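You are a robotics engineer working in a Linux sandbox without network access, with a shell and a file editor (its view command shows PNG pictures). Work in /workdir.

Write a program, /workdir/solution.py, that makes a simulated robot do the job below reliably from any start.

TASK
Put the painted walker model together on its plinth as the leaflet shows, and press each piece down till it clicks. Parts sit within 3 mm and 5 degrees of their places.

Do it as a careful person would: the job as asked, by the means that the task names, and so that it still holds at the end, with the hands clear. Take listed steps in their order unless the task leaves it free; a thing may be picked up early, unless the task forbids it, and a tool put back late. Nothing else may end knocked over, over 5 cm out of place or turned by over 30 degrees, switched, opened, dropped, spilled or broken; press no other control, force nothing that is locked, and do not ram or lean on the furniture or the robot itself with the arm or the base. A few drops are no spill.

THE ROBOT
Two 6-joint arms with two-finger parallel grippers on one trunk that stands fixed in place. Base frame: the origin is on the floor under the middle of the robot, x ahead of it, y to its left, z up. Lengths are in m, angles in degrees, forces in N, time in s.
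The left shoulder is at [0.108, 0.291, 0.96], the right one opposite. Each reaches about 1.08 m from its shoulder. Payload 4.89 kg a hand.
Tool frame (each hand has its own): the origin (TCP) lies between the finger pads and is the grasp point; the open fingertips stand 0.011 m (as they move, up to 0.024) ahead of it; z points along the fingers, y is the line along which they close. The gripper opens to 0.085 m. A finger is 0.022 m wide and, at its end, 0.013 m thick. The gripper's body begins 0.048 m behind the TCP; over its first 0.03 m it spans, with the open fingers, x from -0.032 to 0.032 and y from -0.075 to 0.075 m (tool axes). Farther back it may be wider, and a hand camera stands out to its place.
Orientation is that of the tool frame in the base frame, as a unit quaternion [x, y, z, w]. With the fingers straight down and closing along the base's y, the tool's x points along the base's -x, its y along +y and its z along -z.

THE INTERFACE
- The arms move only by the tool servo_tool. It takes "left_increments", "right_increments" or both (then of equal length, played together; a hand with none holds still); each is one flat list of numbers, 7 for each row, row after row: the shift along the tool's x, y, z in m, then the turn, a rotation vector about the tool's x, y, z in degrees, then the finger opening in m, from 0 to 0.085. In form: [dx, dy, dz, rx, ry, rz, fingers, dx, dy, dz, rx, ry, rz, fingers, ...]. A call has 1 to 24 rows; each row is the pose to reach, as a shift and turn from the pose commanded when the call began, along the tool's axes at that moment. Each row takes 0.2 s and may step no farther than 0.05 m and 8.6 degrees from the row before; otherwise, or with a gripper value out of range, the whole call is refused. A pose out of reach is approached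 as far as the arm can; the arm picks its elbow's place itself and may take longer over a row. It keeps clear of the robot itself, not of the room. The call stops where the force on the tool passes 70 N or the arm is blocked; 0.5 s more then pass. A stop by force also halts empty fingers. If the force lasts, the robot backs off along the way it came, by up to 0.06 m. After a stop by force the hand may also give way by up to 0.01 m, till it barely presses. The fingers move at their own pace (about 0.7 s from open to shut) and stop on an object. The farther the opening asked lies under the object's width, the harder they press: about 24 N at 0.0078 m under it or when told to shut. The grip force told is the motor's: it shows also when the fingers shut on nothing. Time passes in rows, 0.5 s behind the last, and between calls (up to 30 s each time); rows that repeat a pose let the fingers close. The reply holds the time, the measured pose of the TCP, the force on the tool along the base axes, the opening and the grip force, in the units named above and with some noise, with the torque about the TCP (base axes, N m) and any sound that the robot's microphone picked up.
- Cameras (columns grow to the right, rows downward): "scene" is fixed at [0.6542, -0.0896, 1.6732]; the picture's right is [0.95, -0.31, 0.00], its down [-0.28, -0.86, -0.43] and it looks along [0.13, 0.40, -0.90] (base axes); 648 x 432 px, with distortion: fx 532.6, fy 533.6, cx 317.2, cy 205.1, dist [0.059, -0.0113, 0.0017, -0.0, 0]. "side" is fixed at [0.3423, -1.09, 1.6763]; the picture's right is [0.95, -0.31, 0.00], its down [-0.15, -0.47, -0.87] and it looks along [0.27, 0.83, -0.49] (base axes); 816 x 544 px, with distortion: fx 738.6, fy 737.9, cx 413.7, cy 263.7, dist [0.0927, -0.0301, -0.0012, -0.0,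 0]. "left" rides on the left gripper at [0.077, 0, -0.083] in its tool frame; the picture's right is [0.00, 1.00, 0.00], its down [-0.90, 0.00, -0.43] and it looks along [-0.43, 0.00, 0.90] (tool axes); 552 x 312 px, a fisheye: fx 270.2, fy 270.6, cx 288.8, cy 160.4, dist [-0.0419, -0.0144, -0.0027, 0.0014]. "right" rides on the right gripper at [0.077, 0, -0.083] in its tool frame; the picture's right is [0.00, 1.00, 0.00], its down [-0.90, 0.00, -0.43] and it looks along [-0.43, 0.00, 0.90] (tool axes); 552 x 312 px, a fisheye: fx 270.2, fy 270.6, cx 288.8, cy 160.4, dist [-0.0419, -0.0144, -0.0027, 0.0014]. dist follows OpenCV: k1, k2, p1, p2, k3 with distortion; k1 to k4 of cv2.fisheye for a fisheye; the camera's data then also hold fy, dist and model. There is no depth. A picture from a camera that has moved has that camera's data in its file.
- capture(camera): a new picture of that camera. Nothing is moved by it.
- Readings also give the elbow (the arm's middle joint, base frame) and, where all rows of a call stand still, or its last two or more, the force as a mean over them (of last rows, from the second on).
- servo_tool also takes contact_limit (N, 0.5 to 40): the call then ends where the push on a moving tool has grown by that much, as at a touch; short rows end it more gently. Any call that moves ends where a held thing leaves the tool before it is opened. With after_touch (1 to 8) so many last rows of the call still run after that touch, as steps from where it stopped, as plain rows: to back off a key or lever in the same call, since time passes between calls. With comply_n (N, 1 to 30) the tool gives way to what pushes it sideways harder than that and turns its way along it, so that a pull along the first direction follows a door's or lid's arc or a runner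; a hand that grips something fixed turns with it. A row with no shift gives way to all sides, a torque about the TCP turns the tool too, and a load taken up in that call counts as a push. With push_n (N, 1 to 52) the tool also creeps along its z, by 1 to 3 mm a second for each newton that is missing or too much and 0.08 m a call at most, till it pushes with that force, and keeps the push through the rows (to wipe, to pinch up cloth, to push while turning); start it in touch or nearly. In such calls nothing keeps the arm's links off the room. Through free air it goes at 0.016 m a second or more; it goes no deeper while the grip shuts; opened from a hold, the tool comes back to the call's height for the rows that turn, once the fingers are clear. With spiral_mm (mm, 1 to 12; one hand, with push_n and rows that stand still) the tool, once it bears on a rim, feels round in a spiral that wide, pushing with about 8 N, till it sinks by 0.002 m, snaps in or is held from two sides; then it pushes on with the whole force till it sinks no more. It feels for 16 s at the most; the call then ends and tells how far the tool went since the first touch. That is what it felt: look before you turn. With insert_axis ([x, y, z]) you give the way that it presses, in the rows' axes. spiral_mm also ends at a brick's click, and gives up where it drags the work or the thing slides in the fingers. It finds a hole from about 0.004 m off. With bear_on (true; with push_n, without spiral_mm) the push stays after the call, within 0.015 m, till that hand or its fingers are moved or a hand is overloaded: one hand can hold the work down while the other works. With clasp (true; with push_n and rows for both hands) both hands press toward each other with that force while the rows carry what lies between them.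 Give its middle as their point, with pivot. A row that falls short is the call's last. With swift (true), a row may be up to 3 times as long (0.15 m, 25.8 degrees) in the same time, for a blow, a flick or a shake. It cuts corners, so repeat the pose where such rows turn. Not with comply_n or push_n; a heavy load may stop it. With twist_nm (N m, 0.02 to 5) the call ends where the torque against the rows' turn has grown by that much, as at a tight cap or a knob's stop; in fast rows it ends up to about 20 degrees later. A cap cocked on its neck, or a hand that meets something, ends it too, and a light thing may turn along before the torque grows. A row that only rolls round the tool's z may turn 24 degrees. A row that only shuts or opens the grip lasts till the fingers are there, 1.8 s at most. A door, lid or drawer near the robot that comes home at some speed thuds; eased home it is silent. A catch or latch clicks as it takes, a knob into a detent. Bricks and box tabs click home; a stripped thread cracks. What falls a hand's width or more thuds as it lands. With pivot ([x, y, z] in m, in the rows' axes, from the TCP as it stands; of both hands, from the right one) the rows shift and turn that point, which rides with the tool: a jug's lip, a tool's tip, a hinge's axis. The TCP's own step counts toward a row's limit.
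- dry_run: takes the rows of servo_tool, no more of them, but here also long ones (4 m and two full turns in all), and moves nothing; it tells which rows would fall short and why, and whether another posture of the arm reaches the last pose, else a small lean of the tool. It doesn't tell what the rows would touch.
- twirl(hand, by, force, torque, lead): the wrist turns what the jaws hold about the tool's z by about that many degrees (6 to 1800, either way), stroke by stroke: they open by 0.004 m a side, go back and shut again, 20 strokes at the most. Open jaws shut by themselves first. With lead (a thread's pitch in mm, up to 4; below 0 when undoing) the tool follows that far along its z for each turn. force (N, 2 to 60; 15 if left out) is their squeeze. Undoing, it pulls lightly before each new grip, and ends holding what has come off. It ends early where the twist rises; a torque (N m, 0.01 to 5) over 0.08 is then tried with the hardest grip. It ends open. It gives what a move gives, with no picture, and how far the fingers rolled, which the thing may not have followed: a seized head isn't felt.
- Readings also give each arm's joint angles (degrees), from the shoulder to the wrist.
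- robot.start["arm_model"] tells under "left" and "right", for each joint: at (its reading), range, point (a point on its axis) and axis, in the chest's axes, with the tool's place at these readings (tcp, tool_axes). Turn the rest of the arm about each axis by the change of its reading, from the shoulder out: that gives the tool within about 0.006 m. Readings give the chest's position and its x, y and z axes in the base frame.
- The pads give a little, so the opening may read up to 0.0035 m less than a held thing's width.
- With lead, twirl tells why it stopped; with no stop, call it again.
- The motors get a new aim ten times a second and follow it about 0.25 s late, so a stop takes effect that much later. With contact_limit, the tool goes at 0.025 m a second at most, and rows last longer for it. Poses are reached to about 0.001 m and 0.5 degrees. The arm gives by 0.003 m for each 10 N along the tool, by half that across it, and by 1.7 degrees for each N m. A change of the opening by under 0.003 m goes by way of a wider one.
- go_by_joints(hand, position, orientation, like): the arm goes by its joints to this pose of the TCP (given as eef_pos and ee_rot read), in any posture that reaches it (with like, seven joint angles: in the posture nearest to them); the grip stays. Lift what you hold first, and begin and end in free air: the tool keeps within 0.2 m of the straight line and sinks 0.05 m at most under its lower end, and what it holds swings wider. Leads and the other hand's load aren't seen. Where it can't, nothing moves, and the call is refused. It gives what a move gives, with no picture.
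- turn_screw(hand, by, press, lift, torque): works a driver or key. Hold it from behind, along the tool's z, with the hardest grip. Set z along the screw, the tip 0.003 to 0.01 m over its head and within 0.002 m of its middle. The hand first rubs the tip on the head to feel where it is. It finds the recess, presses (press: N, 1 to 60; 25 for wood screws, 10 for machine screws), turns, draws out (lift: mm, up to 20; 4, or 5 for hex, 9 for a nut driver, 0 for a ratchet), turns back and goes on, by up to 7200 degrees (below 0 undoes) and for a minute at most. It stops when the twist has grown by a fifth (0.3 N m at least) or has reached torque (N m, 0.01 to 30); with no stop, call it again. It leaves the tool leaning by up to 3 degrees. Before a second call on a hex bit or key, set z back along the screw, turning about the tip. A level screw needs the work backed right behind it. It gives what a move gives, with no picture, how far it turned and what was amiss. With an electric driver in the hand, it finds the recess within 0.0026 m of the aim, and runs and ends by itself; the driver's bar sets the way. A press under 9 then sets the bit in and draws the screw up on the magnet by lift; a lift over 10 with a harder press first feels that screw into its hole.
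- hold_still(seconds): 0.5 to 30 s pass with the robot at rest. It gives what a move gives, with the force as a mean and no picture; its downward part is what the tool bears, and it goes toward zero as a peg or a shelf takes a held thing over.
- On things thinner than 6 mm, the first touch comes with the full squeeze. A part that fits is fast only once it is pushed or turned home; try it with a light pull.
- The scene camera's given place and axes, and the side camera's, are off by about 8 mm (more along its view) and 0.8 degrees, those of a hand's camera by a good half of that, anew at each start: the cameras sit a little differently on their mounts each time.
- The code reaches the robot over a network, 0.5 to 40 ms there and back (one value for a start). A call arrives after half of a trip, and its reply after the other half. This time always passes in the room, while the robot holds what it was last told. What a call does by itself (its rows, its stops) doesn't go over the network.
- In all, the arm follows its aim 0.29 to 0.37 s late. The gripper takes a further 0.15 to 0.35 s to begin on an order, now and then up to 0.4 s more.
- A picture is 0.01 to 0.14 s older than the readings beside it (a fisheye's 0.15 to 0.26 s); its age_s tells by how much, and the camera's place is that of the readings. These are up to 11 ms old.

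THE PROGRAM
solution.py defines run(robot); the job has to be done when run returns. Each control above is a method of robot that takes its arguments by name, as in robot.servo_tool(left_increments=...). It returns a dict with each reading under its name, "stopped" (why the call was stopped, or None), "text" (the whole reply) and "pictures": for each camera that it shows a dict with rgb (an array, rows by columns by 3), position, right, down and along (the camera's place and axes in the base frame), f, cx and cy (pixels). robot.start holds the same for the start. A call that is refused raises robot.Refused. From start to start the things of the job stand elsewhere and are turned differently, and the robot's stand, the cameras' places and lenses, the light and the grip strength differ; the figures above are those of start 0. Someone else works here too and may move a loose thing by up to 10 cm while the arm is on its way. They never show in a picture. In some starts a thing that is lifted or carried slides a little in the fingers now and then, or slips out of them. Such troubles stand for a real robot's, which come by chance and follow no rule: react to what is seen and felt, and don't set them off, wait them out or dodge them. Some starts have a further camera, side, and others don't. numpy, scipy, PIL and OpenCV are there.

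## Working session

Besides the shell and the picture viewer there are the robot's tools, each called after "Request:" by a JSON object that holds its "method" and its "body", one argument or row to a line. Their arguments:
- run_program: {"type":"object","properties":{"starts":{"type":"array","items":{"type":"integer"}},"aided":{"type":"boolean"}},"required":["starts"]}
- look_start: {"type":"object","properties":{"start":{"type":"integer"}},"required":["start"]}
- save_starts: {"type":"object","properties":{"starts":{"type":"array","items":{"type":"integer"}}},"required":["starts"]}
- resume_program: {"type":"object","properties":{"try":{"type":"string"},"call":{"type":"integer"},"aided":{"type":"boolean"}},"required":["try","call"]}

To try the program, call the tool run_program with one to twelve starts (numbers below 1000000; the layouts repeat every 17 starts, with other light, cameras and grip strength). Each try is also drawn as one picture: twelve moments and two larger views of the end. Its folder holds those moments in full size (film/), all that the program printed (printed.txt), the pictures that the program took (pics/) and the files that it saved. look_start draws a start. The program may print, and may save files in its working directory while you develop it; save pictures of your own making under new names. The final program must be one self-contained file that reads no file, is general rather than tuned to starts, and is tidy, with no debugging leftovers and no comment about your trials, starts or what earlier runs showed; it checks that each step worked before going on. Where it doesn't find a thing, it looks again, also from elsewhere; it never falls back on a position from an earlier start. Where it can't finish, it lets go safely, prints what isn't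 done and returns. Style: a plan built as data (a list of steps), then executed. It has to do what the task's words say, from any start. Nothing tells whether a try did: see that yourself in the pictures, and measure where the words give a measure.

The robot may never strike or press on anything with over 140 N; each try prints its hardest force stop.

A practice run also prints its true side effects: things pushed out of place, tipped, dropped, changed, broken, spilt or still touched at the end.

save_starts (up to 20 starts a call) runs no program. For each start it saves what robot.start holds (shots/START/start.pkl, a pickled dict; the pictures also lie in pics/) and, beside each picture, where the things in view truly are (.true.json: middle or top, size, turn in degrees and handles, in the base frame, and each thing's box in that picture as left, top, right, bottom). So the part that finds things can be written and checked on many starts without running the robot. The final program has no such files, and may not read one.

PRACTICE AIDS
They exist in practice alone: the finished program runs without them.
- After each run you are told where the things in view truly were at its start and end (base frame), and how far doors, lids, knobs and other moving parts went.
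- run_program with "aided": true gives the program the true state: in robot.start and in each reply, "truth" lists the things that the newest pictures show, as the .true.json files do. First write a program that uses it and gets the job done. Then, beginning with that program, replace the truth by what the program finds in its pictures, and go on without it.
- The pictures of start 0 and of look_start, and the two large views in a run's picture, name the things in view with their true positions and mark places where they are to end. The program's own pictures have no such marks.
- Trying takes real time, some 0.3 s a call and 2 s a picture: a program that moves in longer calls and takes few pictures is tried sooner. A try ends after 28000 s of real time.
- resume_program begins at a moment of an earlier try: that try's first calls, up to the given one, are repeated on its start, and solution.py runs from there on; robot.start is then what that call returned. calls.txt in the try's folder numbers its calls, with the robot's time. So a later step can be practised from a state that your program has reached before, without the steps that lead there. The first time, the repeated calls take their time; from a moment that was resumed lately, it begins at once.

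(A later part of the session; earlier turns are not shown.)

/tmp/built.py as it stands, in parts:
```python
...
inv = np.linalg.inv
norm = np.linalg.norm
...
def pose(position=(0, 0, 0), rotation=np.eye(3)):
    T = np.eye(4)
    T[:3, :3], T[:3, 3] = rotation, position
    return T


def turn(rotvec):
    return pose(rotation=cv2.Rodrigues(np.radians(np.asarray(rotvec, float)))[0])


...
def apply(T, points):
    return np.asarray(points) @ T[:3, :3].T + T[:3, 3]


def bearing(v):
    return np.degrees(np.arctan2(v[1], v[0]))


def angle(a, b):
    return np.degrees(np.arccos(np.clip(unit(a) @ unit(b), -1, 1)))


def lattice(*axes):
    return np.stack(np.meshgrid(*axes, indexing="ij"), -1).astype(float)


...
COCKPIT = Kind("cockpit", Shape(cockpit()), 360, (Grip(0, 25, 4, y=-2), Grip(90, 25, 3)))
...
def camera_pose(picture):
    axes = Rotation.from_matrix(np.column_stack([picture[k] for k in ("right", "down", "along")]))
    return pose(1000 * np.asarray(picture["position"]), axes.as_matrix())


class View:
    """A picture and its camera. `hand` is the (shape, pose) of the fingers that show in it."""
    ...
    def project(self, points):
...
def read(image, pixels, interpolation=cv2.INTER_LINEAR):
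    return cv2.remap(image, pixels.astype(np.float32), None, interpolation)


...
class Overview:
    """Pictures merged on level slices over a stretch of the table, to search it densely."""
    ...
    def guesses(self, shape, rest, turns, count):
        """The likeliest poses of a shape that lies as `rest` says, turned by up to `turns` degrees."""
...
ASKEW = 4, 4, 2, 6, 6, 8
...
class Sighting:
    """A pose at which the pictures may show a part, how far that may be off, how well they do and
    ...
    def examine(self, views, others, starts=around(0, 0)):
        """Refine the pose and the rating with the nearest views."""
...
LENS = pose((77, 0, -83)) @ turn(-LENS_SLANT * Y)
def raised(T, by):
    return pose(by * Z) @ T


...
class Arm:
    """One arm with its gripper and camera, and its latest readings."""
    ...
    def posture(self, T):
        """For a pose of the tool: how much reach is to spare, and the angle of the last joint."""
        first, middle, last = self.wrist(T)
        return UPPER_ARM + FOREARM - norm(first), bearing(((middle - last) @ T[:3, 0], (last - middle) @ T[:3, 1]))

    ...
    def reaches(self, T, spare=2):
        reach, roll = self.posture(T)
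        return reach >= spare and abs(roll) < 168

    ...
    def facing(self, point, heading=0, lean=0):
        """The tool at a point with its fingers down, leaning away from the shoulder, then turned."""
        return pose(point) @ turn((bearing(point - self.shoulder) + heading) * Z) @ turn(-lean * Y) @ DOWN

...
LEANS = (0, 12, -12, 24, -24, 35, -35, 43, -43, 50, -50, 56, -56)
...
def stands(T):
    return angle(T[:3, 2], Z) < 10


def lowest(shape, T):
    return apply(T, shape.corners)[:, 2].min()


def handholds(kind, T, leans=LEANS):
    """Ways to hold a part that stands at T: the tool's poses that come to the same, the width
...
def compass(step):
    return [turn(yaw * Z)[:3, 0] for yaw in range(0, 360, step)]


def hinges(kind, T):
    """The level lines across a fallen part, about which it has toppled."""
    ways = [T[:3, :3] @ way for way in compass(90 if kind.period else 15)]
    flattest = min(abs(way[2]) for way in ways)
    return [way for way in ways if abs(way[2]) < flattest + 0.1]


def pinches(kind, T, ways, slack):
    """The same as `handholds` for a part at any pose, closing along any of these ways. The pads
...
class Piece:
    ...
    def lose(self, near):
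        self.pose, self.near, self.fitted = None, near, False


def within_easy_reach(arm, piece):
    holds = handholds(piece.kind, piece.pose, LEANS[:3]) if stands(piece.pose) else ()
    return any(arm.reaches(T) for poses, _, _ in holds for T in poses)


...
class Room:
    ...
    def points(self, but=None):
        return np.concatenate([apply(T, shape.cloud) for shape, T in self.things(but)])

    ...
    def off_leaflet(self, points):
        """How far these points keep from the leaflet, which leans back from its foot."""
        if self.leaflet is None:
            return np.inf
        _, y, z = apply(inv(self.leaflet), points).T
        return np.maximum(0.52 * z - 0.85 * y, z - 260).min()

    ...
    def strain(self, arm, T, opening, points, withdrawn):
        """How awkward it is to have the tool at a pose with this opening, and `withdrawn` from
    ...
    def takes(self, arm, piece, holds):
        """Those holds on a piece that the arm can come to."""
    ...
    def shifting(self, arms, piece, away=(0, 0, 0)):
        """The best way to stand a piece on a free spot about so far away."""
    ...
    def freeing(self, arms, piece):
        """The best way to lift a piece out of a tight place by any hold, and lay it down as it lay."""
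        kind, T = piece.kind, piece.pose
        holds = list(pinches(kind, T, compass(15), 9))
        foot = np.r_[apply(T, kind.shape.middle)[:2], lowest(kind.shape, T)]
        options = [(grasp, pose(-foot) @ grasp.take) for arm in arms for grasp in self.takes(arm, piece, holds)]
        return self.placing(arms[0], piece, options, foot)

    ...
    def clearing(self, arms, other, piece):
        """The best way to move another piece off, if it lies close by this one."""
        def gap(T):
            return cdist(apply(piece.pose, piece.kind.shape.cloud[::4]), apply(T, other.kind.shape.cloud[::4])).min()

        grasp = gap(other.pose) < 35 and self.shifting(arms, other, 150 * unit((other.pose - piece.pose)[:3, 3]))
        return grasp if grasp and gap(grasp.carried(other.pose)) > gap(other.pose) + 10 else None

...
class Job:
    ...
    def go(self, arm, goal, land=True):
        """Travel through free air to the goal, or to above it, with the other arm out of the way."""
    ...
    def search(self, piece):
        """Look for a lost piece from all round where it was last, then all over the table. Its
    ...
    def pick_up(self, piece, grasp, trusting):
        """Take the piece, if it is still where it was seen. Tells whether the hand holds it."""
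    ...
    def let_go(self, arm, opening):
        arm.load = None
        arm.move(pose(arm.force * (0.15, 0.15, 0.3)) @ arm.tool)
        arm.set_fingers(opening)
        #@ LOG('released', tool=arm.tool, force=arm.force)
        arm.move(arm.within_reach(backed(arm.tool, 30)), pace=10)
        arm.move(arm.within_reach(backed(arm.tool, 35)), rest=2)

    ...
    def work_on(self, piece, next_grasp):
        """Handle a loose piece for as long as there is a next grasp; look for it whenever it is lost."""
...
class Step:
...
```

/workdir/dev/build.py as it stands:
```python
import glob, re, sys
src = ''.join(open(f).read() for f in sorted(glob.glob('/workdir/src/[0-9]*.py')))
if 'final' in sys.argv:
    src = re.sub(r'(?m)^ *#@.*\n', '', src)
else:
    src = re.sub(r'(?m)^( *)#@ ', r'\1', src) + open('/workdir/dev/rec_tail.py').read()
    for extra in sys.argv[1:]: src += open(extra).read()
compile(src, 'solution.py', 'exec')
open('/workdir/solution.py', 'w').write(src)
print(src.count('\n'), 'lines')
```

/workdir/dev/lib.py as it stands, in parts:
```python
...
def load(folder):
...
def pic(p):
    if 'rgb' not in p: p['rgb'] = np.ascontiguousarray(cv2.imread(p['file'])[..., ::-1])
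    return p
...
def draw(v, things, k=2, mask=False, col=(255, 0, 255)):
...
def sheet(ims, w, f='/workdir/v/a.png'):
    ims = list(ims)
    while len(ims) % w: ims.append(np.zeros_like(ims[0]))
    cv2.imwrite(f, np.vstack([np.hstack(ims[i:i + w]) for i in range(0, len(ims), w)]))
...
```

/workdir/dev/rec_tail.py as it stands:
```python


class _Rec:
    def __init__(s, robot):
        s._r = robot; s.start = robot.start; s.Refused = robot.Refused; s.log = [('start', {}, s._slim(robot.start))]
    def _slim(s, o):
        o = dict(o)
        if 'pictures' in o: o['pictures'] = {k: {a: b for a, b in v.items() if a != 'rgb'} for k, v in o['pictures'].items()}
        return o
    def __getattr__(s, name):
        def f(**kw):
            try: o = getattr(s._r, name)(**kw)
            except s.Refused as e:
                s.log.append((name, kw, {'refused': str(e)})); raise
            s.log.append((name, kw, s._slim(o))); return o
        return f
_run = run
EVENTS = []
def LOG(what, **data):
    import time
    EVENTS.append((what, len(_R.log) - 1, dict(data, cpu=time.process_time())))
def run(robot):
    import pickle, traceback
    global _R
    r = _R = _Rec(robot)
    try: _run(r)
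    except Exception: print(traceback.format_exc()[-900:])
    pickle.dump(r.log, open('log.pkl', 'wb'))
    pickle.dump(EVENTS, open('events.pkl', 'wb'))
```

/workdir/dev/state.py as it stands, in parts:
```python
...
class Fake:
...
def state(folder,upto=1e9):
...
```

View /workdir/runs/027_start1050/film.png

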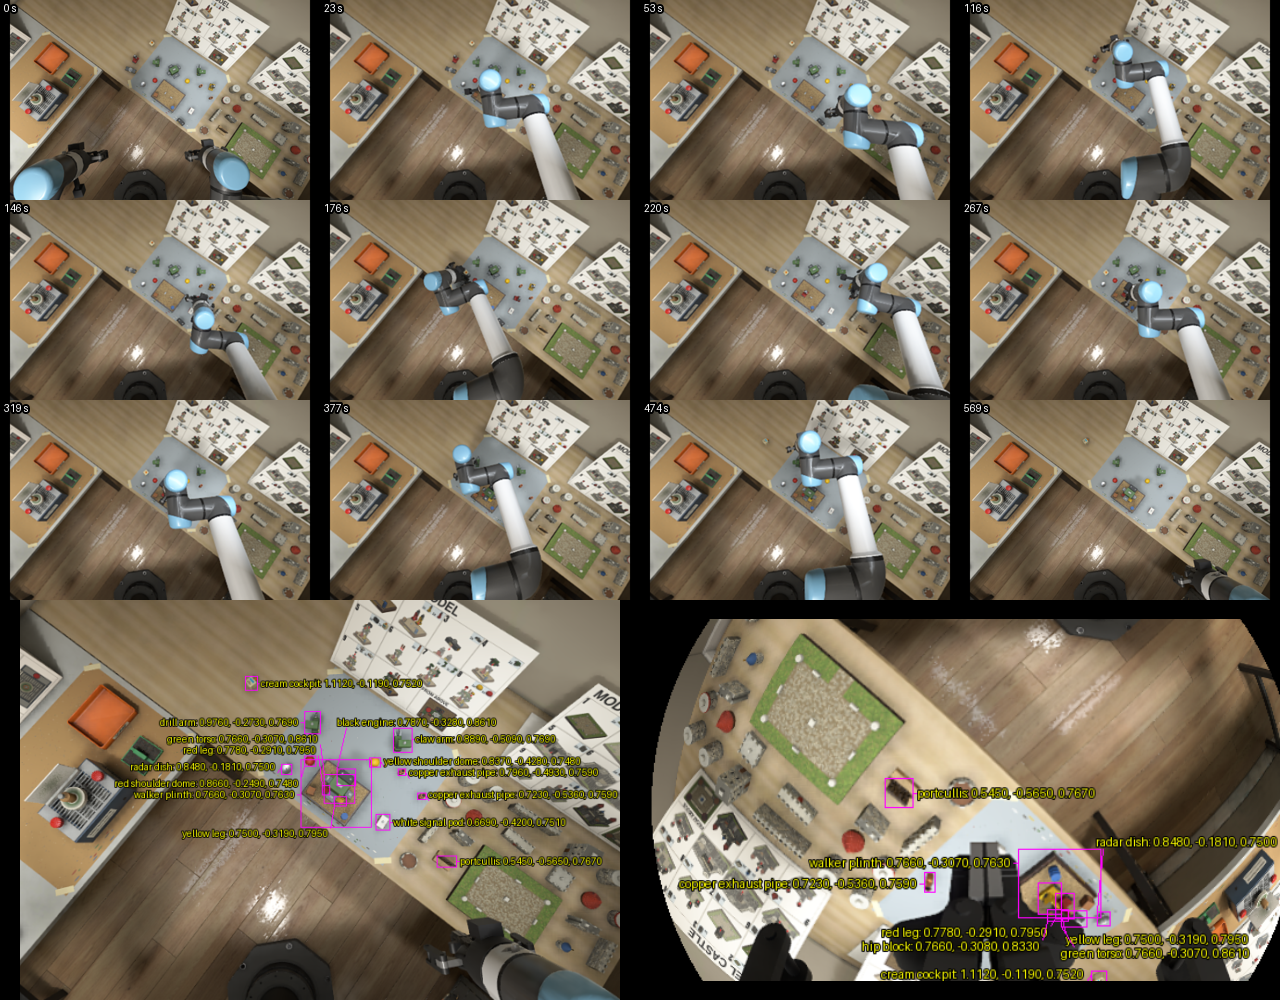

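```bash
cd /workdir/dev; export OMP_NUM_THREADS=1 OPENBLAS_NUM_THREADS=1; cat > pics.py <<'EOF'
"""pics.py RUN lo hi [width] : contact sheet of a try's own pictures"""
from lib import *
f='/workdir/runs/'+sys.argv[1]+'/pics/';lo,hi=map(int,sys.argv[2:4]);ims=[]
for p in sorted(glob.glob(f+'*.png')):
    n=int(os.path.basename(p).split('_')[0])
    if lo<=n<=hi and ('left' in p or 'right' in p):
        im=cv2.imread(p);j=json.load(open(p[:-3]+'json'));T=camera_pose(j)@inv(LENS)
        cv2.putText(im,'%d tcp %.0f %.0f %.0f lean %.0f'%(n,*T[:3,3],angle(T[:3,2],-Z)),(4,16),0,.55,(0,255,0),2);ims.append(im)
sheet(ims,int(sys.argv[4]) if len(sys.argv)>4 else 3)
EOF
python3 pics.py 027_start1050 190 222; cat ../runs/027_start1050/pics/200_right.json; head -3 ../runs/027_start1050/calls.txt
```

```text
{"position": [0.8479, -0.2475, 0.8511], "right": [-0.5328, 0.8463, -0.003], "down": [0.7633, 0.4821, 0.4303], "along": [0.3655, 0.227, -0.9027], "f": 270.2, "cx": 288.8, "cy": 160.4, "fy": 270.6, "dist": [-0.0419, -0.0144, -0.0027, 0.0014], "model": "fisheye", "age_s": 0.2}1 6.4 s servo_tool
2 10.3 s servo_tool
3 10.3 s capture
```

View /workdir/v/a.png

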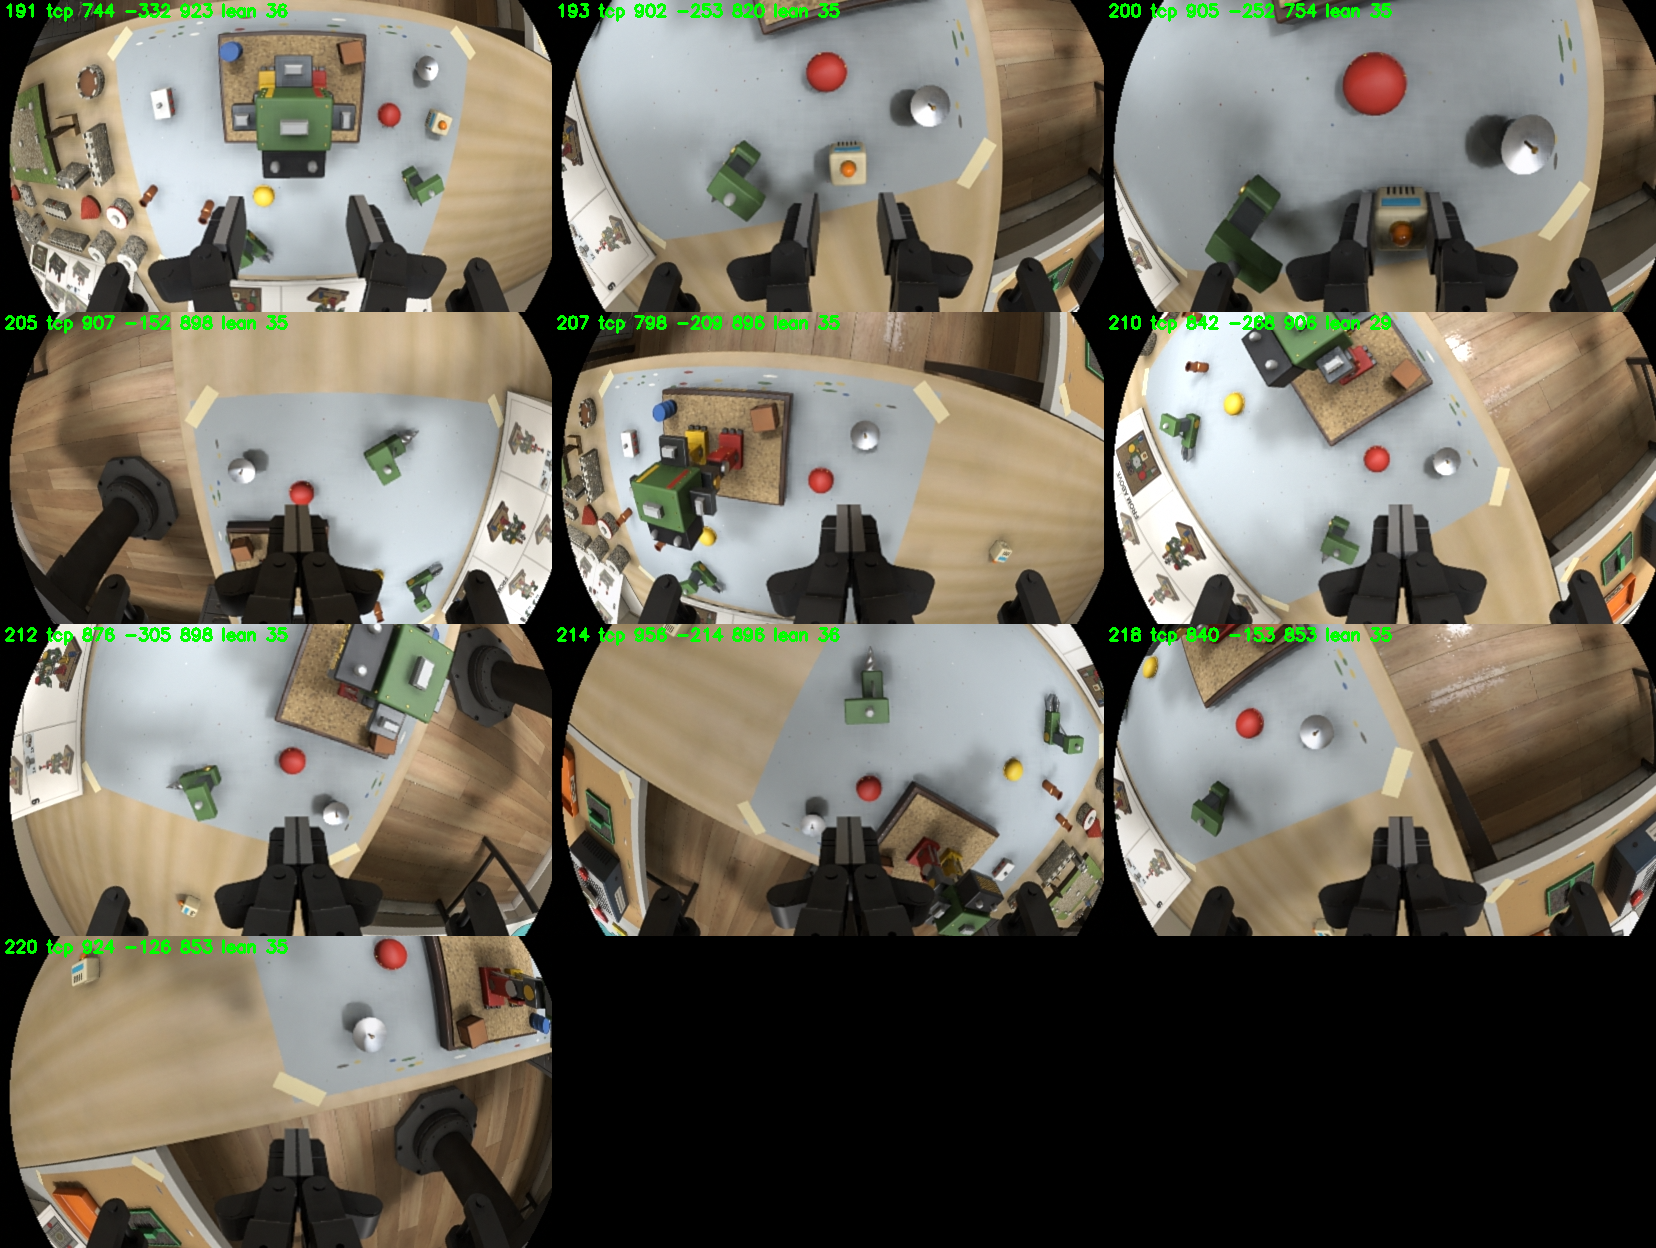

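```bash
cd /workdir/dev; export OMP_NUM_THREADS=1 OPENBLAS_NUM_THREADS=1; cat > t_far.py <<'EOF'
from state import *
f='/workdir/runs/027_start1050/pics/'
start=load('/workdir/runs/025_start1021')[0][2]
arms=[Arm(Fake(start),s) for s in('right','left')]
def view(n):
    p=json.load(open(f+'%d_right.json'%n));p['file']=f+'%d_right.png'%n;return View(pic(p))
V=[view(n) for n in(249,251,253)]
ov=Overview(V,pose((1112,-119,740.7)),(60,60))
S=[Sighting(COCKPIT,T,ASKEW).examine(V,[]) for rest in COCKPIT.falls for _,T in ov.guesses(COCKPIT.shape,rest,360,3)]
s=max(S,key=lambda s:s.rating);print(s.rating,s.middle,'\n',s.pose,'radial',bearing(s.middle-arms[0].shoulder),'axis',bearing(s.pose[:3,2]))
pickle.dump(s.pose,open('cock1050.pkl','wb'))
sheet([draw(v,[(COCKPIT.shape,s.pose)],1) for v in V],3)
T=s.pose
for name,ways,slack in(('hinges',hinges(COCKPIT,T),4),('any',compass(15),9)):
    H=list(pinches(COCKPIT,T,ways,slack))
    for arm in arms:
        r=sorted(((round(arm.posture(p[0])[0]),round(angle(p[0][:3,2],-Z)),round(bearing(p[0][:3,2])),round(w),round(c,1)) for p,w,c in H),reverse=True)
        print(name,arm.side,len(H),r[:6])
EOF
timeout 200 python3 t_far.py
```

```text
0.5904722614764929 [1112.35 -115.25  752.2 ] 
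 [[  -0.83   -0.04    0.55 1103.47]
 [  -0.55   -0.03   -0.83 -101.83]
 [   0.05   -1.      0.    752.09]
 [   0.      0.      0.      1.  ]] radial 16.150338539519847 axis -56.50221205942028
hinges right 130 [(-139, 56, -58, 23, np.float64(4.9)), (-139, 56, -58, 23, np.float64(4.9)), (-139, 50, -59, 23, np.float64(4.6)), (-139, 50, -59, 23, np.float64(4.6)), (-140, 56, -58, 23, np.float64(3.8)), (-140, 56, -58, 23, np.float64(3.8))]
hinges left 130 [(-105, 56, -58, 23, np.float64(4.9)), (-105, 56, -58, 23, np.float64(4.9)), (-108, 50, -59, 23, np.float64(4.6)), (-108, 50, -59, 23, np.float64(4.6)), (-110, 56, -58, 23, np.float64(3.8)), (-110, 56, -58, 23, np.float64(3.8))]
any right 1560 [(-6, 56, 15, 32, np.float64(6.0)), (-6, 56, 15, 32, np.float64(6.0)), (-8, 56, 15, 33, np.float64(3.9)), (-8, 56, 15, 33, np.float64(3.9)), (-10, 56, 15, 34, np.float64(2.9)), (-10, 56, 15, 34, np.float64(2.9))]
any left 1560 [(-81, 56, -30, 26, np.float64(7.5)), (-81, 56, -30, 26, np.float64(7.5)), (-85, 50, -30, 28, np.float64(5.8)), (-85, 50, -30, 28, np.float64(5.8)), (-87, 56, -30, 29, np.float64(5.3)), (-87, 56, -30, 29, np.float64(5.3))]
```

View /workdir/v/a.png

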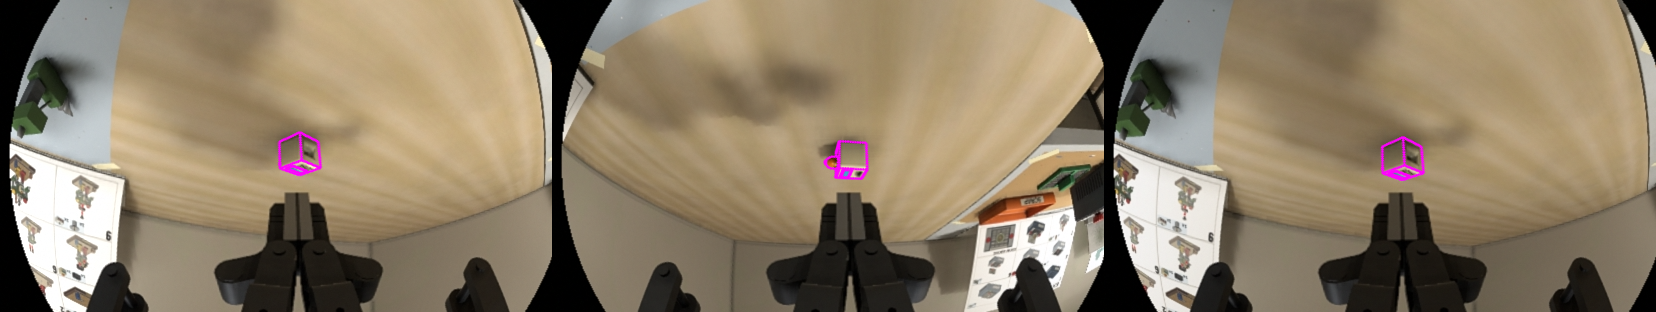

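```bash
cd /workdir/dev; export OMP_NUM_THREADS=1 OPENBLAS_NUM_THREADS=1; cat > t_shift.py <<'EOF'
"""top-down crops round the plinth, for each hand picture of a final-build try"""
from lib import *
f='/workdir/runs/'+sys.argv[1]+'/pics/';c=np.r_[list(map(float,sys.argv[2:4])),762];ims=[]
for p in sorted(glob.glob(f+'*.png')):
    n=int(os.path.basename(p).split('_')[0])
    if n and ('left' in p or 'right' in p):
        j=json.load(open(p[:-3]+'json'));j['file']=p;v=View(pic(j))
        g=c+lattice(np.arange(110,-110,-1.7),np.arange(110,-110,-1.7),[0])[:,:,0];px=v.project(g)
        ok=read(v.frame,px,cv2.INTER_NEAREST)>0
        if ok.mean()<.6: continue
        im=read(v.rgb,px)[...,::-1].copy();im[~ok]=0;cv2.rectangle(im,(30,21),(100,108),(255,0,255),1)
        cv2.putText(im,str(n),(2,12),0,.45,(0,255,0),1);ims.append(im)
sheet(ims,13)
EOF
python3 t_shift.py 027_start1051 712 225
```

```text
(no output)
```

View /workdir/v/a.png

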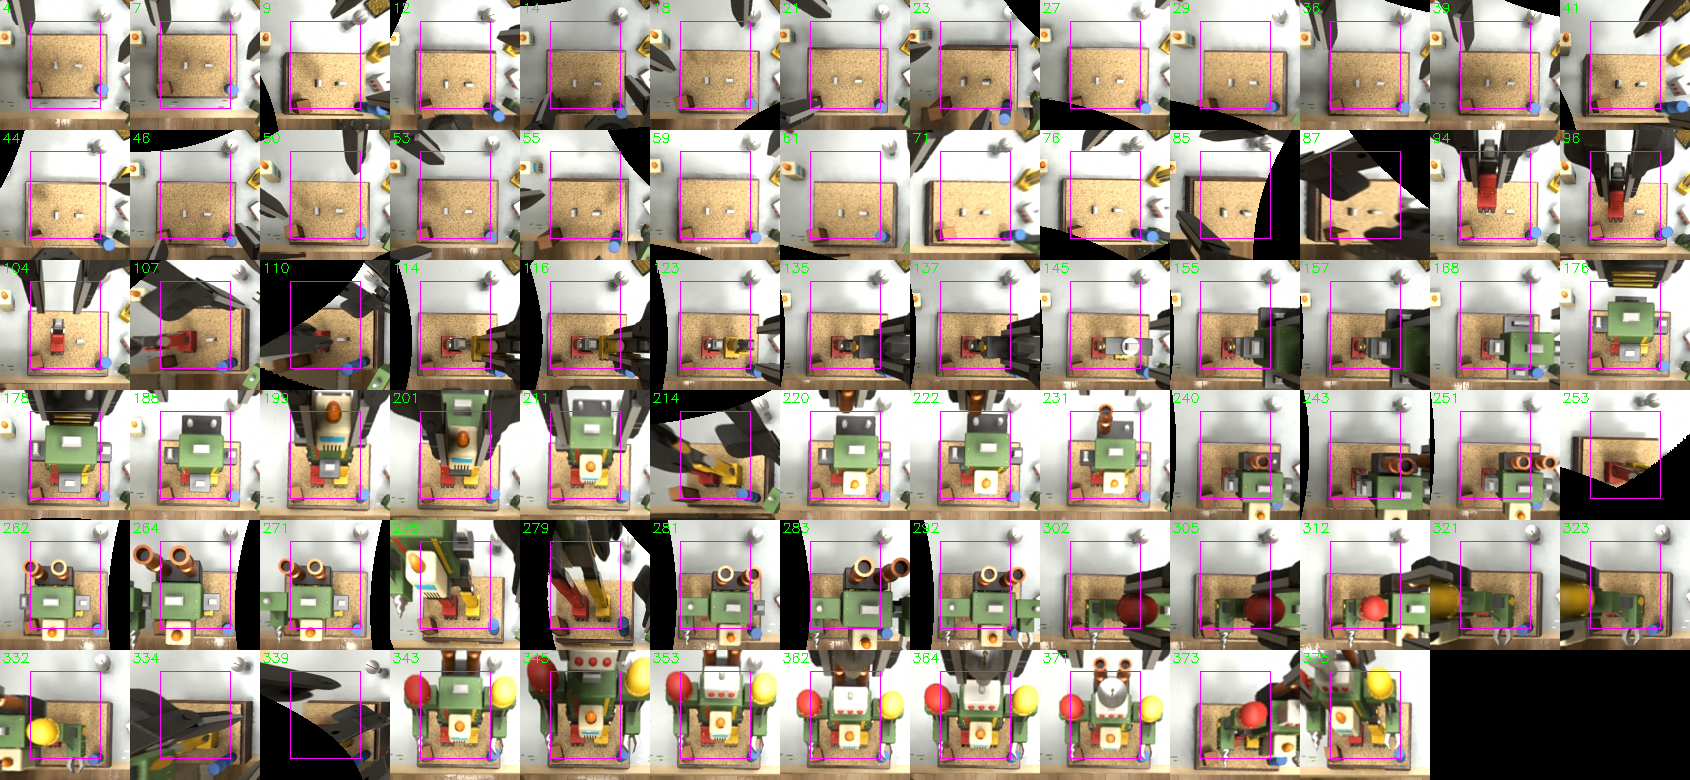

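```bash
cd /workdir/dev; export OMP_NUM_THREADS=1 OPENBLAS_NUM_THREADS=1; cat > t_tumble.py <<'EOF'
from lib import *
rows=[];n=0
for f in sorted(glob.glob('/workdir/runs/0*/events.pkl')):
    run_=f.split('/')[3]
    if run_[:3] not in('011','012','013','014','015','017','018','020','022','025'): continue
    E=pickle.load(open(f,'rb'));n+=1
    for k,(w,i,d) in enumerate(E):
        if w=='slipped':
            name=[e[2]['name'] for e in E[:k] if e[0]=='pregrasp'][-1]
            nxt=next((e for e in E[k:] if e[0]=='pregrasp' and e[2]['name']==name),None)
            P=[e[2]['plinth'] for e in E[:k] if e[0]=='calibrated'][0]
            if nxt is None: print(run_,name,'h %.0f'%(d['tool'][2,3]-741),'not retaken');continue
            T=nxt[2]['was'];far=min(norm(T[:2,3]-(60,s*420)) for s in(1,-1))
            print(run_,name,'h %.0f'%(d['tool'][2,3]-741),'went %.0f'%norm((T-d['tool'])[:2,3]),'tilt %.0f'%angle(T[:3,2],Z),'radius %.0f'%far,'site',apply(inv(P),T[:3,3])[:2].round())
print(n,'tries')
EOF
timeout 200 python3 t_tumble.py
```

```text
012_start22 torso h 142 went 16 tilt 0 radius 789 site [-148.   86.]
012_start24 torso h 116 went 20 tilt 0 radius 972 site [ -3. 189.]
012_start29 torso h 156 went 93 tilt 0 radius 905 site [  5. 139.]
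015_start27 yellow leg h 134 went 13 tilt 0 radius 702 site [140. -31.]
015_start55 torso h 156 went 21 tilt 0 radius 925 site [ 26. 150.]
015_start55 torso h 146 went 43 tilt 0 radius 886 site [ 42. 101.]
015_start58 torso h 104 not retaken
017_start70 red leg h 112 went 44 tilt 96 radius 657 site [-104.    4.]
017_start75 drill arm h 209 went 38 tilt 93 radius 839 site [-138.   80.]
017_start75 yellow dome h 163 went 84 tilt 179 radius 891 site [189.  42.]
017_start75 yellow dome h 50 went 16 tilt 0 radius 863 site [160.  10.]
018_start75 yellow dome h 148 went 24 tilt 168 radius 908 site [212.  75.]
020_start77 torso h 143 went 13 tilt 0 radius 958 site [ 89. 245.]
022_start1012 engine h 56 went 14 tilt 0 radius 843 site [-161.  149.]
022_start1012 engine h 175 went 6 tilt 0 radius 838 site [-153.  145.]
025_start1019 hip block h 102 went 8 tilt 0 radius 805 site [-216.  182.]
025_start1021 exhaust pipe h 213 went 1 tilt 0 radius 748 site [-111.   52.]
025_start1024 exhaust pipe h 226 went 2 tilt 0 radius 743 site [-132.   14.]
025_start1024 red dome h 129 went 24 tilt 0 radius 897 site [-219.  188.]
68 tries
```

```bash
cd /workdir/dev; export OMP_NUM_THREADS=1 OPENBLAS_NUM_THREADS=1; cat > t_reach.py <<'EOF'
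"""for fallen parts in free space at several radii: share with a take by hinges (h) or by any pinch (a), fitting arm only"""
from state import *
room,arms,_=state('025_start1019',45);room.leaflet=None
for p in room.pieces: p.pose=None
room.plinth=pose((-900,0,0))@room.plinth
arm=arms[0];rng=np.random.default_rng(0);radii=(930,970,1010,1040,1070,1090,1105)
print(radii)
for piece in {p.kind:p for p in room.pieces}.values():
    k=piece.kind
    if k.name in('yellow leg','yellow dome','claw arm'): continue
    out=np.zeros((len(radii),2));n=0
    for rest in k.falls:
        for yaw in rng.uniform(0,360)+np.arange(0,180,45 if len(k.falls)<4 else 90):
            n+=1;T0=turn(yaw*Z)@rest.pose
            H=[sorted(pinches(k,T0,w,s),key=lambda h:h[2]) for w,s in((hinges(k,T0),4),(compass(15),9))]
            for i,r in enumerate(radii):
                S=pose((arm.shoulder[0]+r,arm.shoulder[1],room.level));piece.pose=S@T0
                ok=[next(room.takes(arm,piece,[([S@p[0]],w,c) for p,w,c in h if arm.reaches(S@p[0])]),None) is not None for h in H]
                out[i]+=ok[0],any(ok)
    piece.pose=None;print('%-13s'%k.name,' '.join('%3.0f/%3.0f'%tuple(100*o/n) for o in out),flush=True)
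EOF
timeout 560 python3 t_reach.py
```

```text
(930, 970, 1010, 1040, 1070, 1090, 1105)
red leg        88/100  62/100  62/100  50/100  25/ 88  12/ 25   0/  0
hip block     100/100  88/100  75/ 88  25/ 88  25/ 75   0/  0   0/  0
torso          94/100  78/100  61/100  44/100  22/ 89   0/ 11   0/  0
engine        100/100  75/100  62/100  62/100  50/100   0/ 12   0/  0
cockpit        93/100  86/100  79/100  57/100  21/100   7/ 29   0/  0
exhaust pipe  100/100 100/100  50/100  50/100  25/100   0/ 50   0/  0
drill arm     100/100  88/100  75/100  50/100  12/ 75   0/  0   0/  0
red dome       88/100  88/100  62/100  62/100  50/100   0/  0   0/  0
signal pod    100/100 100/100  79/100  57/100  14/100   0/ 14   0/  0
radar dish     92/100  92/100  83/100  67/100  50/100   0/ 17   0/  0
```

```bash
cd /workdir/dev; cat drop_tail.py; cat forget_tail.py
```

```text
_plain = _Rec.__getattr__
_rng = np.random.default_rng()
_count = Counter()
def _dropping(s, name):
    f = _plain(s, name)
    if name != 'servo_tool': return f
    def g(**kw):
        key = next(k for k in kw if k.endswith('_increments'))
        arm = next(a for a in JOB.arms if a.side == key.split('_')[0]); rows = np.array(kw[key]).reshape(-1, 7)
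        if arm.load and len(rows) >= 12 and 'contact_limit' not in kw and np.abs(rows[:, :3]).max() > .08 and _count[id(arm.load.shape)] < 1 and _rng.random() < .4:
            _count[id(arm.load.shape)] += 1
            k = _rng.integers(4, len(rows) - 4); rows = rows[:k + 4].copy(); rows[k:, 6] = min(arm.width / 1000 + .015, .085)
            o = dict(f(**{key: rows.ravel().tolist()})); o['stopped'] = 'the held thing left the tool'
            LOG('dropped', row=int(k))
            return o
        return f(**kw)
    return g
_Rec.__getattr__ = _dropping

def make_plan(job):
    def forget():
        room = job.room
        for k, never in ((5, True), (10, True), (13, True), (4, False), (6, False), (5, False), (10, False), (12, False)):
            piece = room.pieces[k]; T, r, seen = piece.pose, piece.rating, job.kinds_seen
            if T is None: print(piece.kind.name, 'not in survey'); continue
            piece.pose, piece.near = None, None
            if never: job.kinds_seen = seen - {piece.kind}; piece.rating = 0
            else:
                spots = [apply(room.site, (x, 100, 0)) for x in (-200, 150)]
                piece.near = max(spots, key=lambda s: norm(s - T[:3, 3]))
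            n = len(_R.log)
            try: job.search(piece); print(piece.kind.name, never, 'off by %.1f' % norm((piece.pose - T)[:3, 3]), 'r %.2f/%.2f' % (piece.rating, r), piece.pose[:3, 3].round(), len(_R.log) - n, 'calls')
            except Stuck as e: print(piece.kind.name, never, e)
            piece.pose, piece.rating, job.kinds_seen = T, r, seen
    return [Step("a", job.find_plinth), Step("b", job.find_parts), Step("c", forget)]
```

```bash
cd /workdir/dev; cat > far_tail.py <<'EOF'

def make_plan(job):
    rng = np.random.default_rng()
    def topple(piece):
        room, arm = job.room, job.fitter
        grasp = min(room.takes(arm, piece, list(handholds(piece.kind, piece.pose, LEANS[:3]))), key=lambda g: g.cost, default=None)
        if not grasp: return False
        spots = apply(room.site, lattice(np.arange(-270, 260, 10), np.arange(100, 400, 10), [0]).reshape(-1, 3))
        spots = spots[cKDTree(np.r_[room.points(but=piece), room.clutter[::5]][:, :2]).query(spots[:, :2])[0] > 55]
        want = rng.uniform(990, 1075)
        for spot in sorted(spots, key=lambda s: abs(norm((s - arm.shoulder)[:2]) - want)):
            if room.off_leaflet(spot[None]) < 55: continue
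            for lean in (50, 58, 65):
                T = arm.facing(spot + 32 * Z, 0, lean) @ turn(rng.uniform(-50, 50) * Z) @ pose(-20 * Z)
                if arm.reaches(T) and room.strain(arm, T, grasp.opening, room.points(but=piece), backed) < np.inf: break
            else: continue
            break
        else: return False
        LOG('plan', name=piece.kind.name, fitting=False, tilt=0., left=60., at=piece.pose, to=T, cost=0.)
        if not job.pick_up(piece, grasp, True): return False
        try:
            T = raised(T, max(room.level + 8 - lowest(piece.kind.shape, T @ arm.load.hold), 0))
            job.go(arm, T); job.let_go(arm, grasp.opening)
        except Slipped: spot = arm.tool[:3, 3]
        LOG('dropped', tool=T); piece.lose(spot); return True
    def stress():
        room, arms, done = job.room, job.arms, 0
        for k in rng.permutation(14):
            piece = room.pieces[k]
            if done == 5 or piece.pose is None or not topple(piece): continue
            done += 1; n = len(_R.log); e = len(EVENTS)
            try:
                job.search(piece); T = piece.pose; text = 'r %.0f tilt %.0f' % (norm((T[:3, 3] - arms[0].shoulder)[:2]), angle(T[:3, 2], Z))
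                def ok(): return piece.pose is not None and stands(piece.pose) and within_easy_reach(arms[0], piece)
                for anyhow in (False, True, True):
                    job.work_on(piece, lambda _: not ok() and (room.shifting(arms, piece) or anyhow and room.freeing(arms, piece)))
                    if ok(): break
                    for other in room.pieces:
                        if other is not piece and other.pose is not None and piece.pose is not None:
                            job.work_on(other, lambda near: room.clearing(arms, near, piece))
                print(piece.kind.name, text, 'OK' if ok() else 'FAILED', sum(w == 'plan' for w, _, _ in EVENTS[e:]), 'moves; calls', n, len(_R.log))
            except Stuck as reason: print(piece.kind.name, reason, n, len(_R.log))
    return [Step("a", job.find_plinth), Step("b", job.find_parts), Step("c", stress)]
EOF
python3 build.py far_tail.py
```

```text
1924 lines
```

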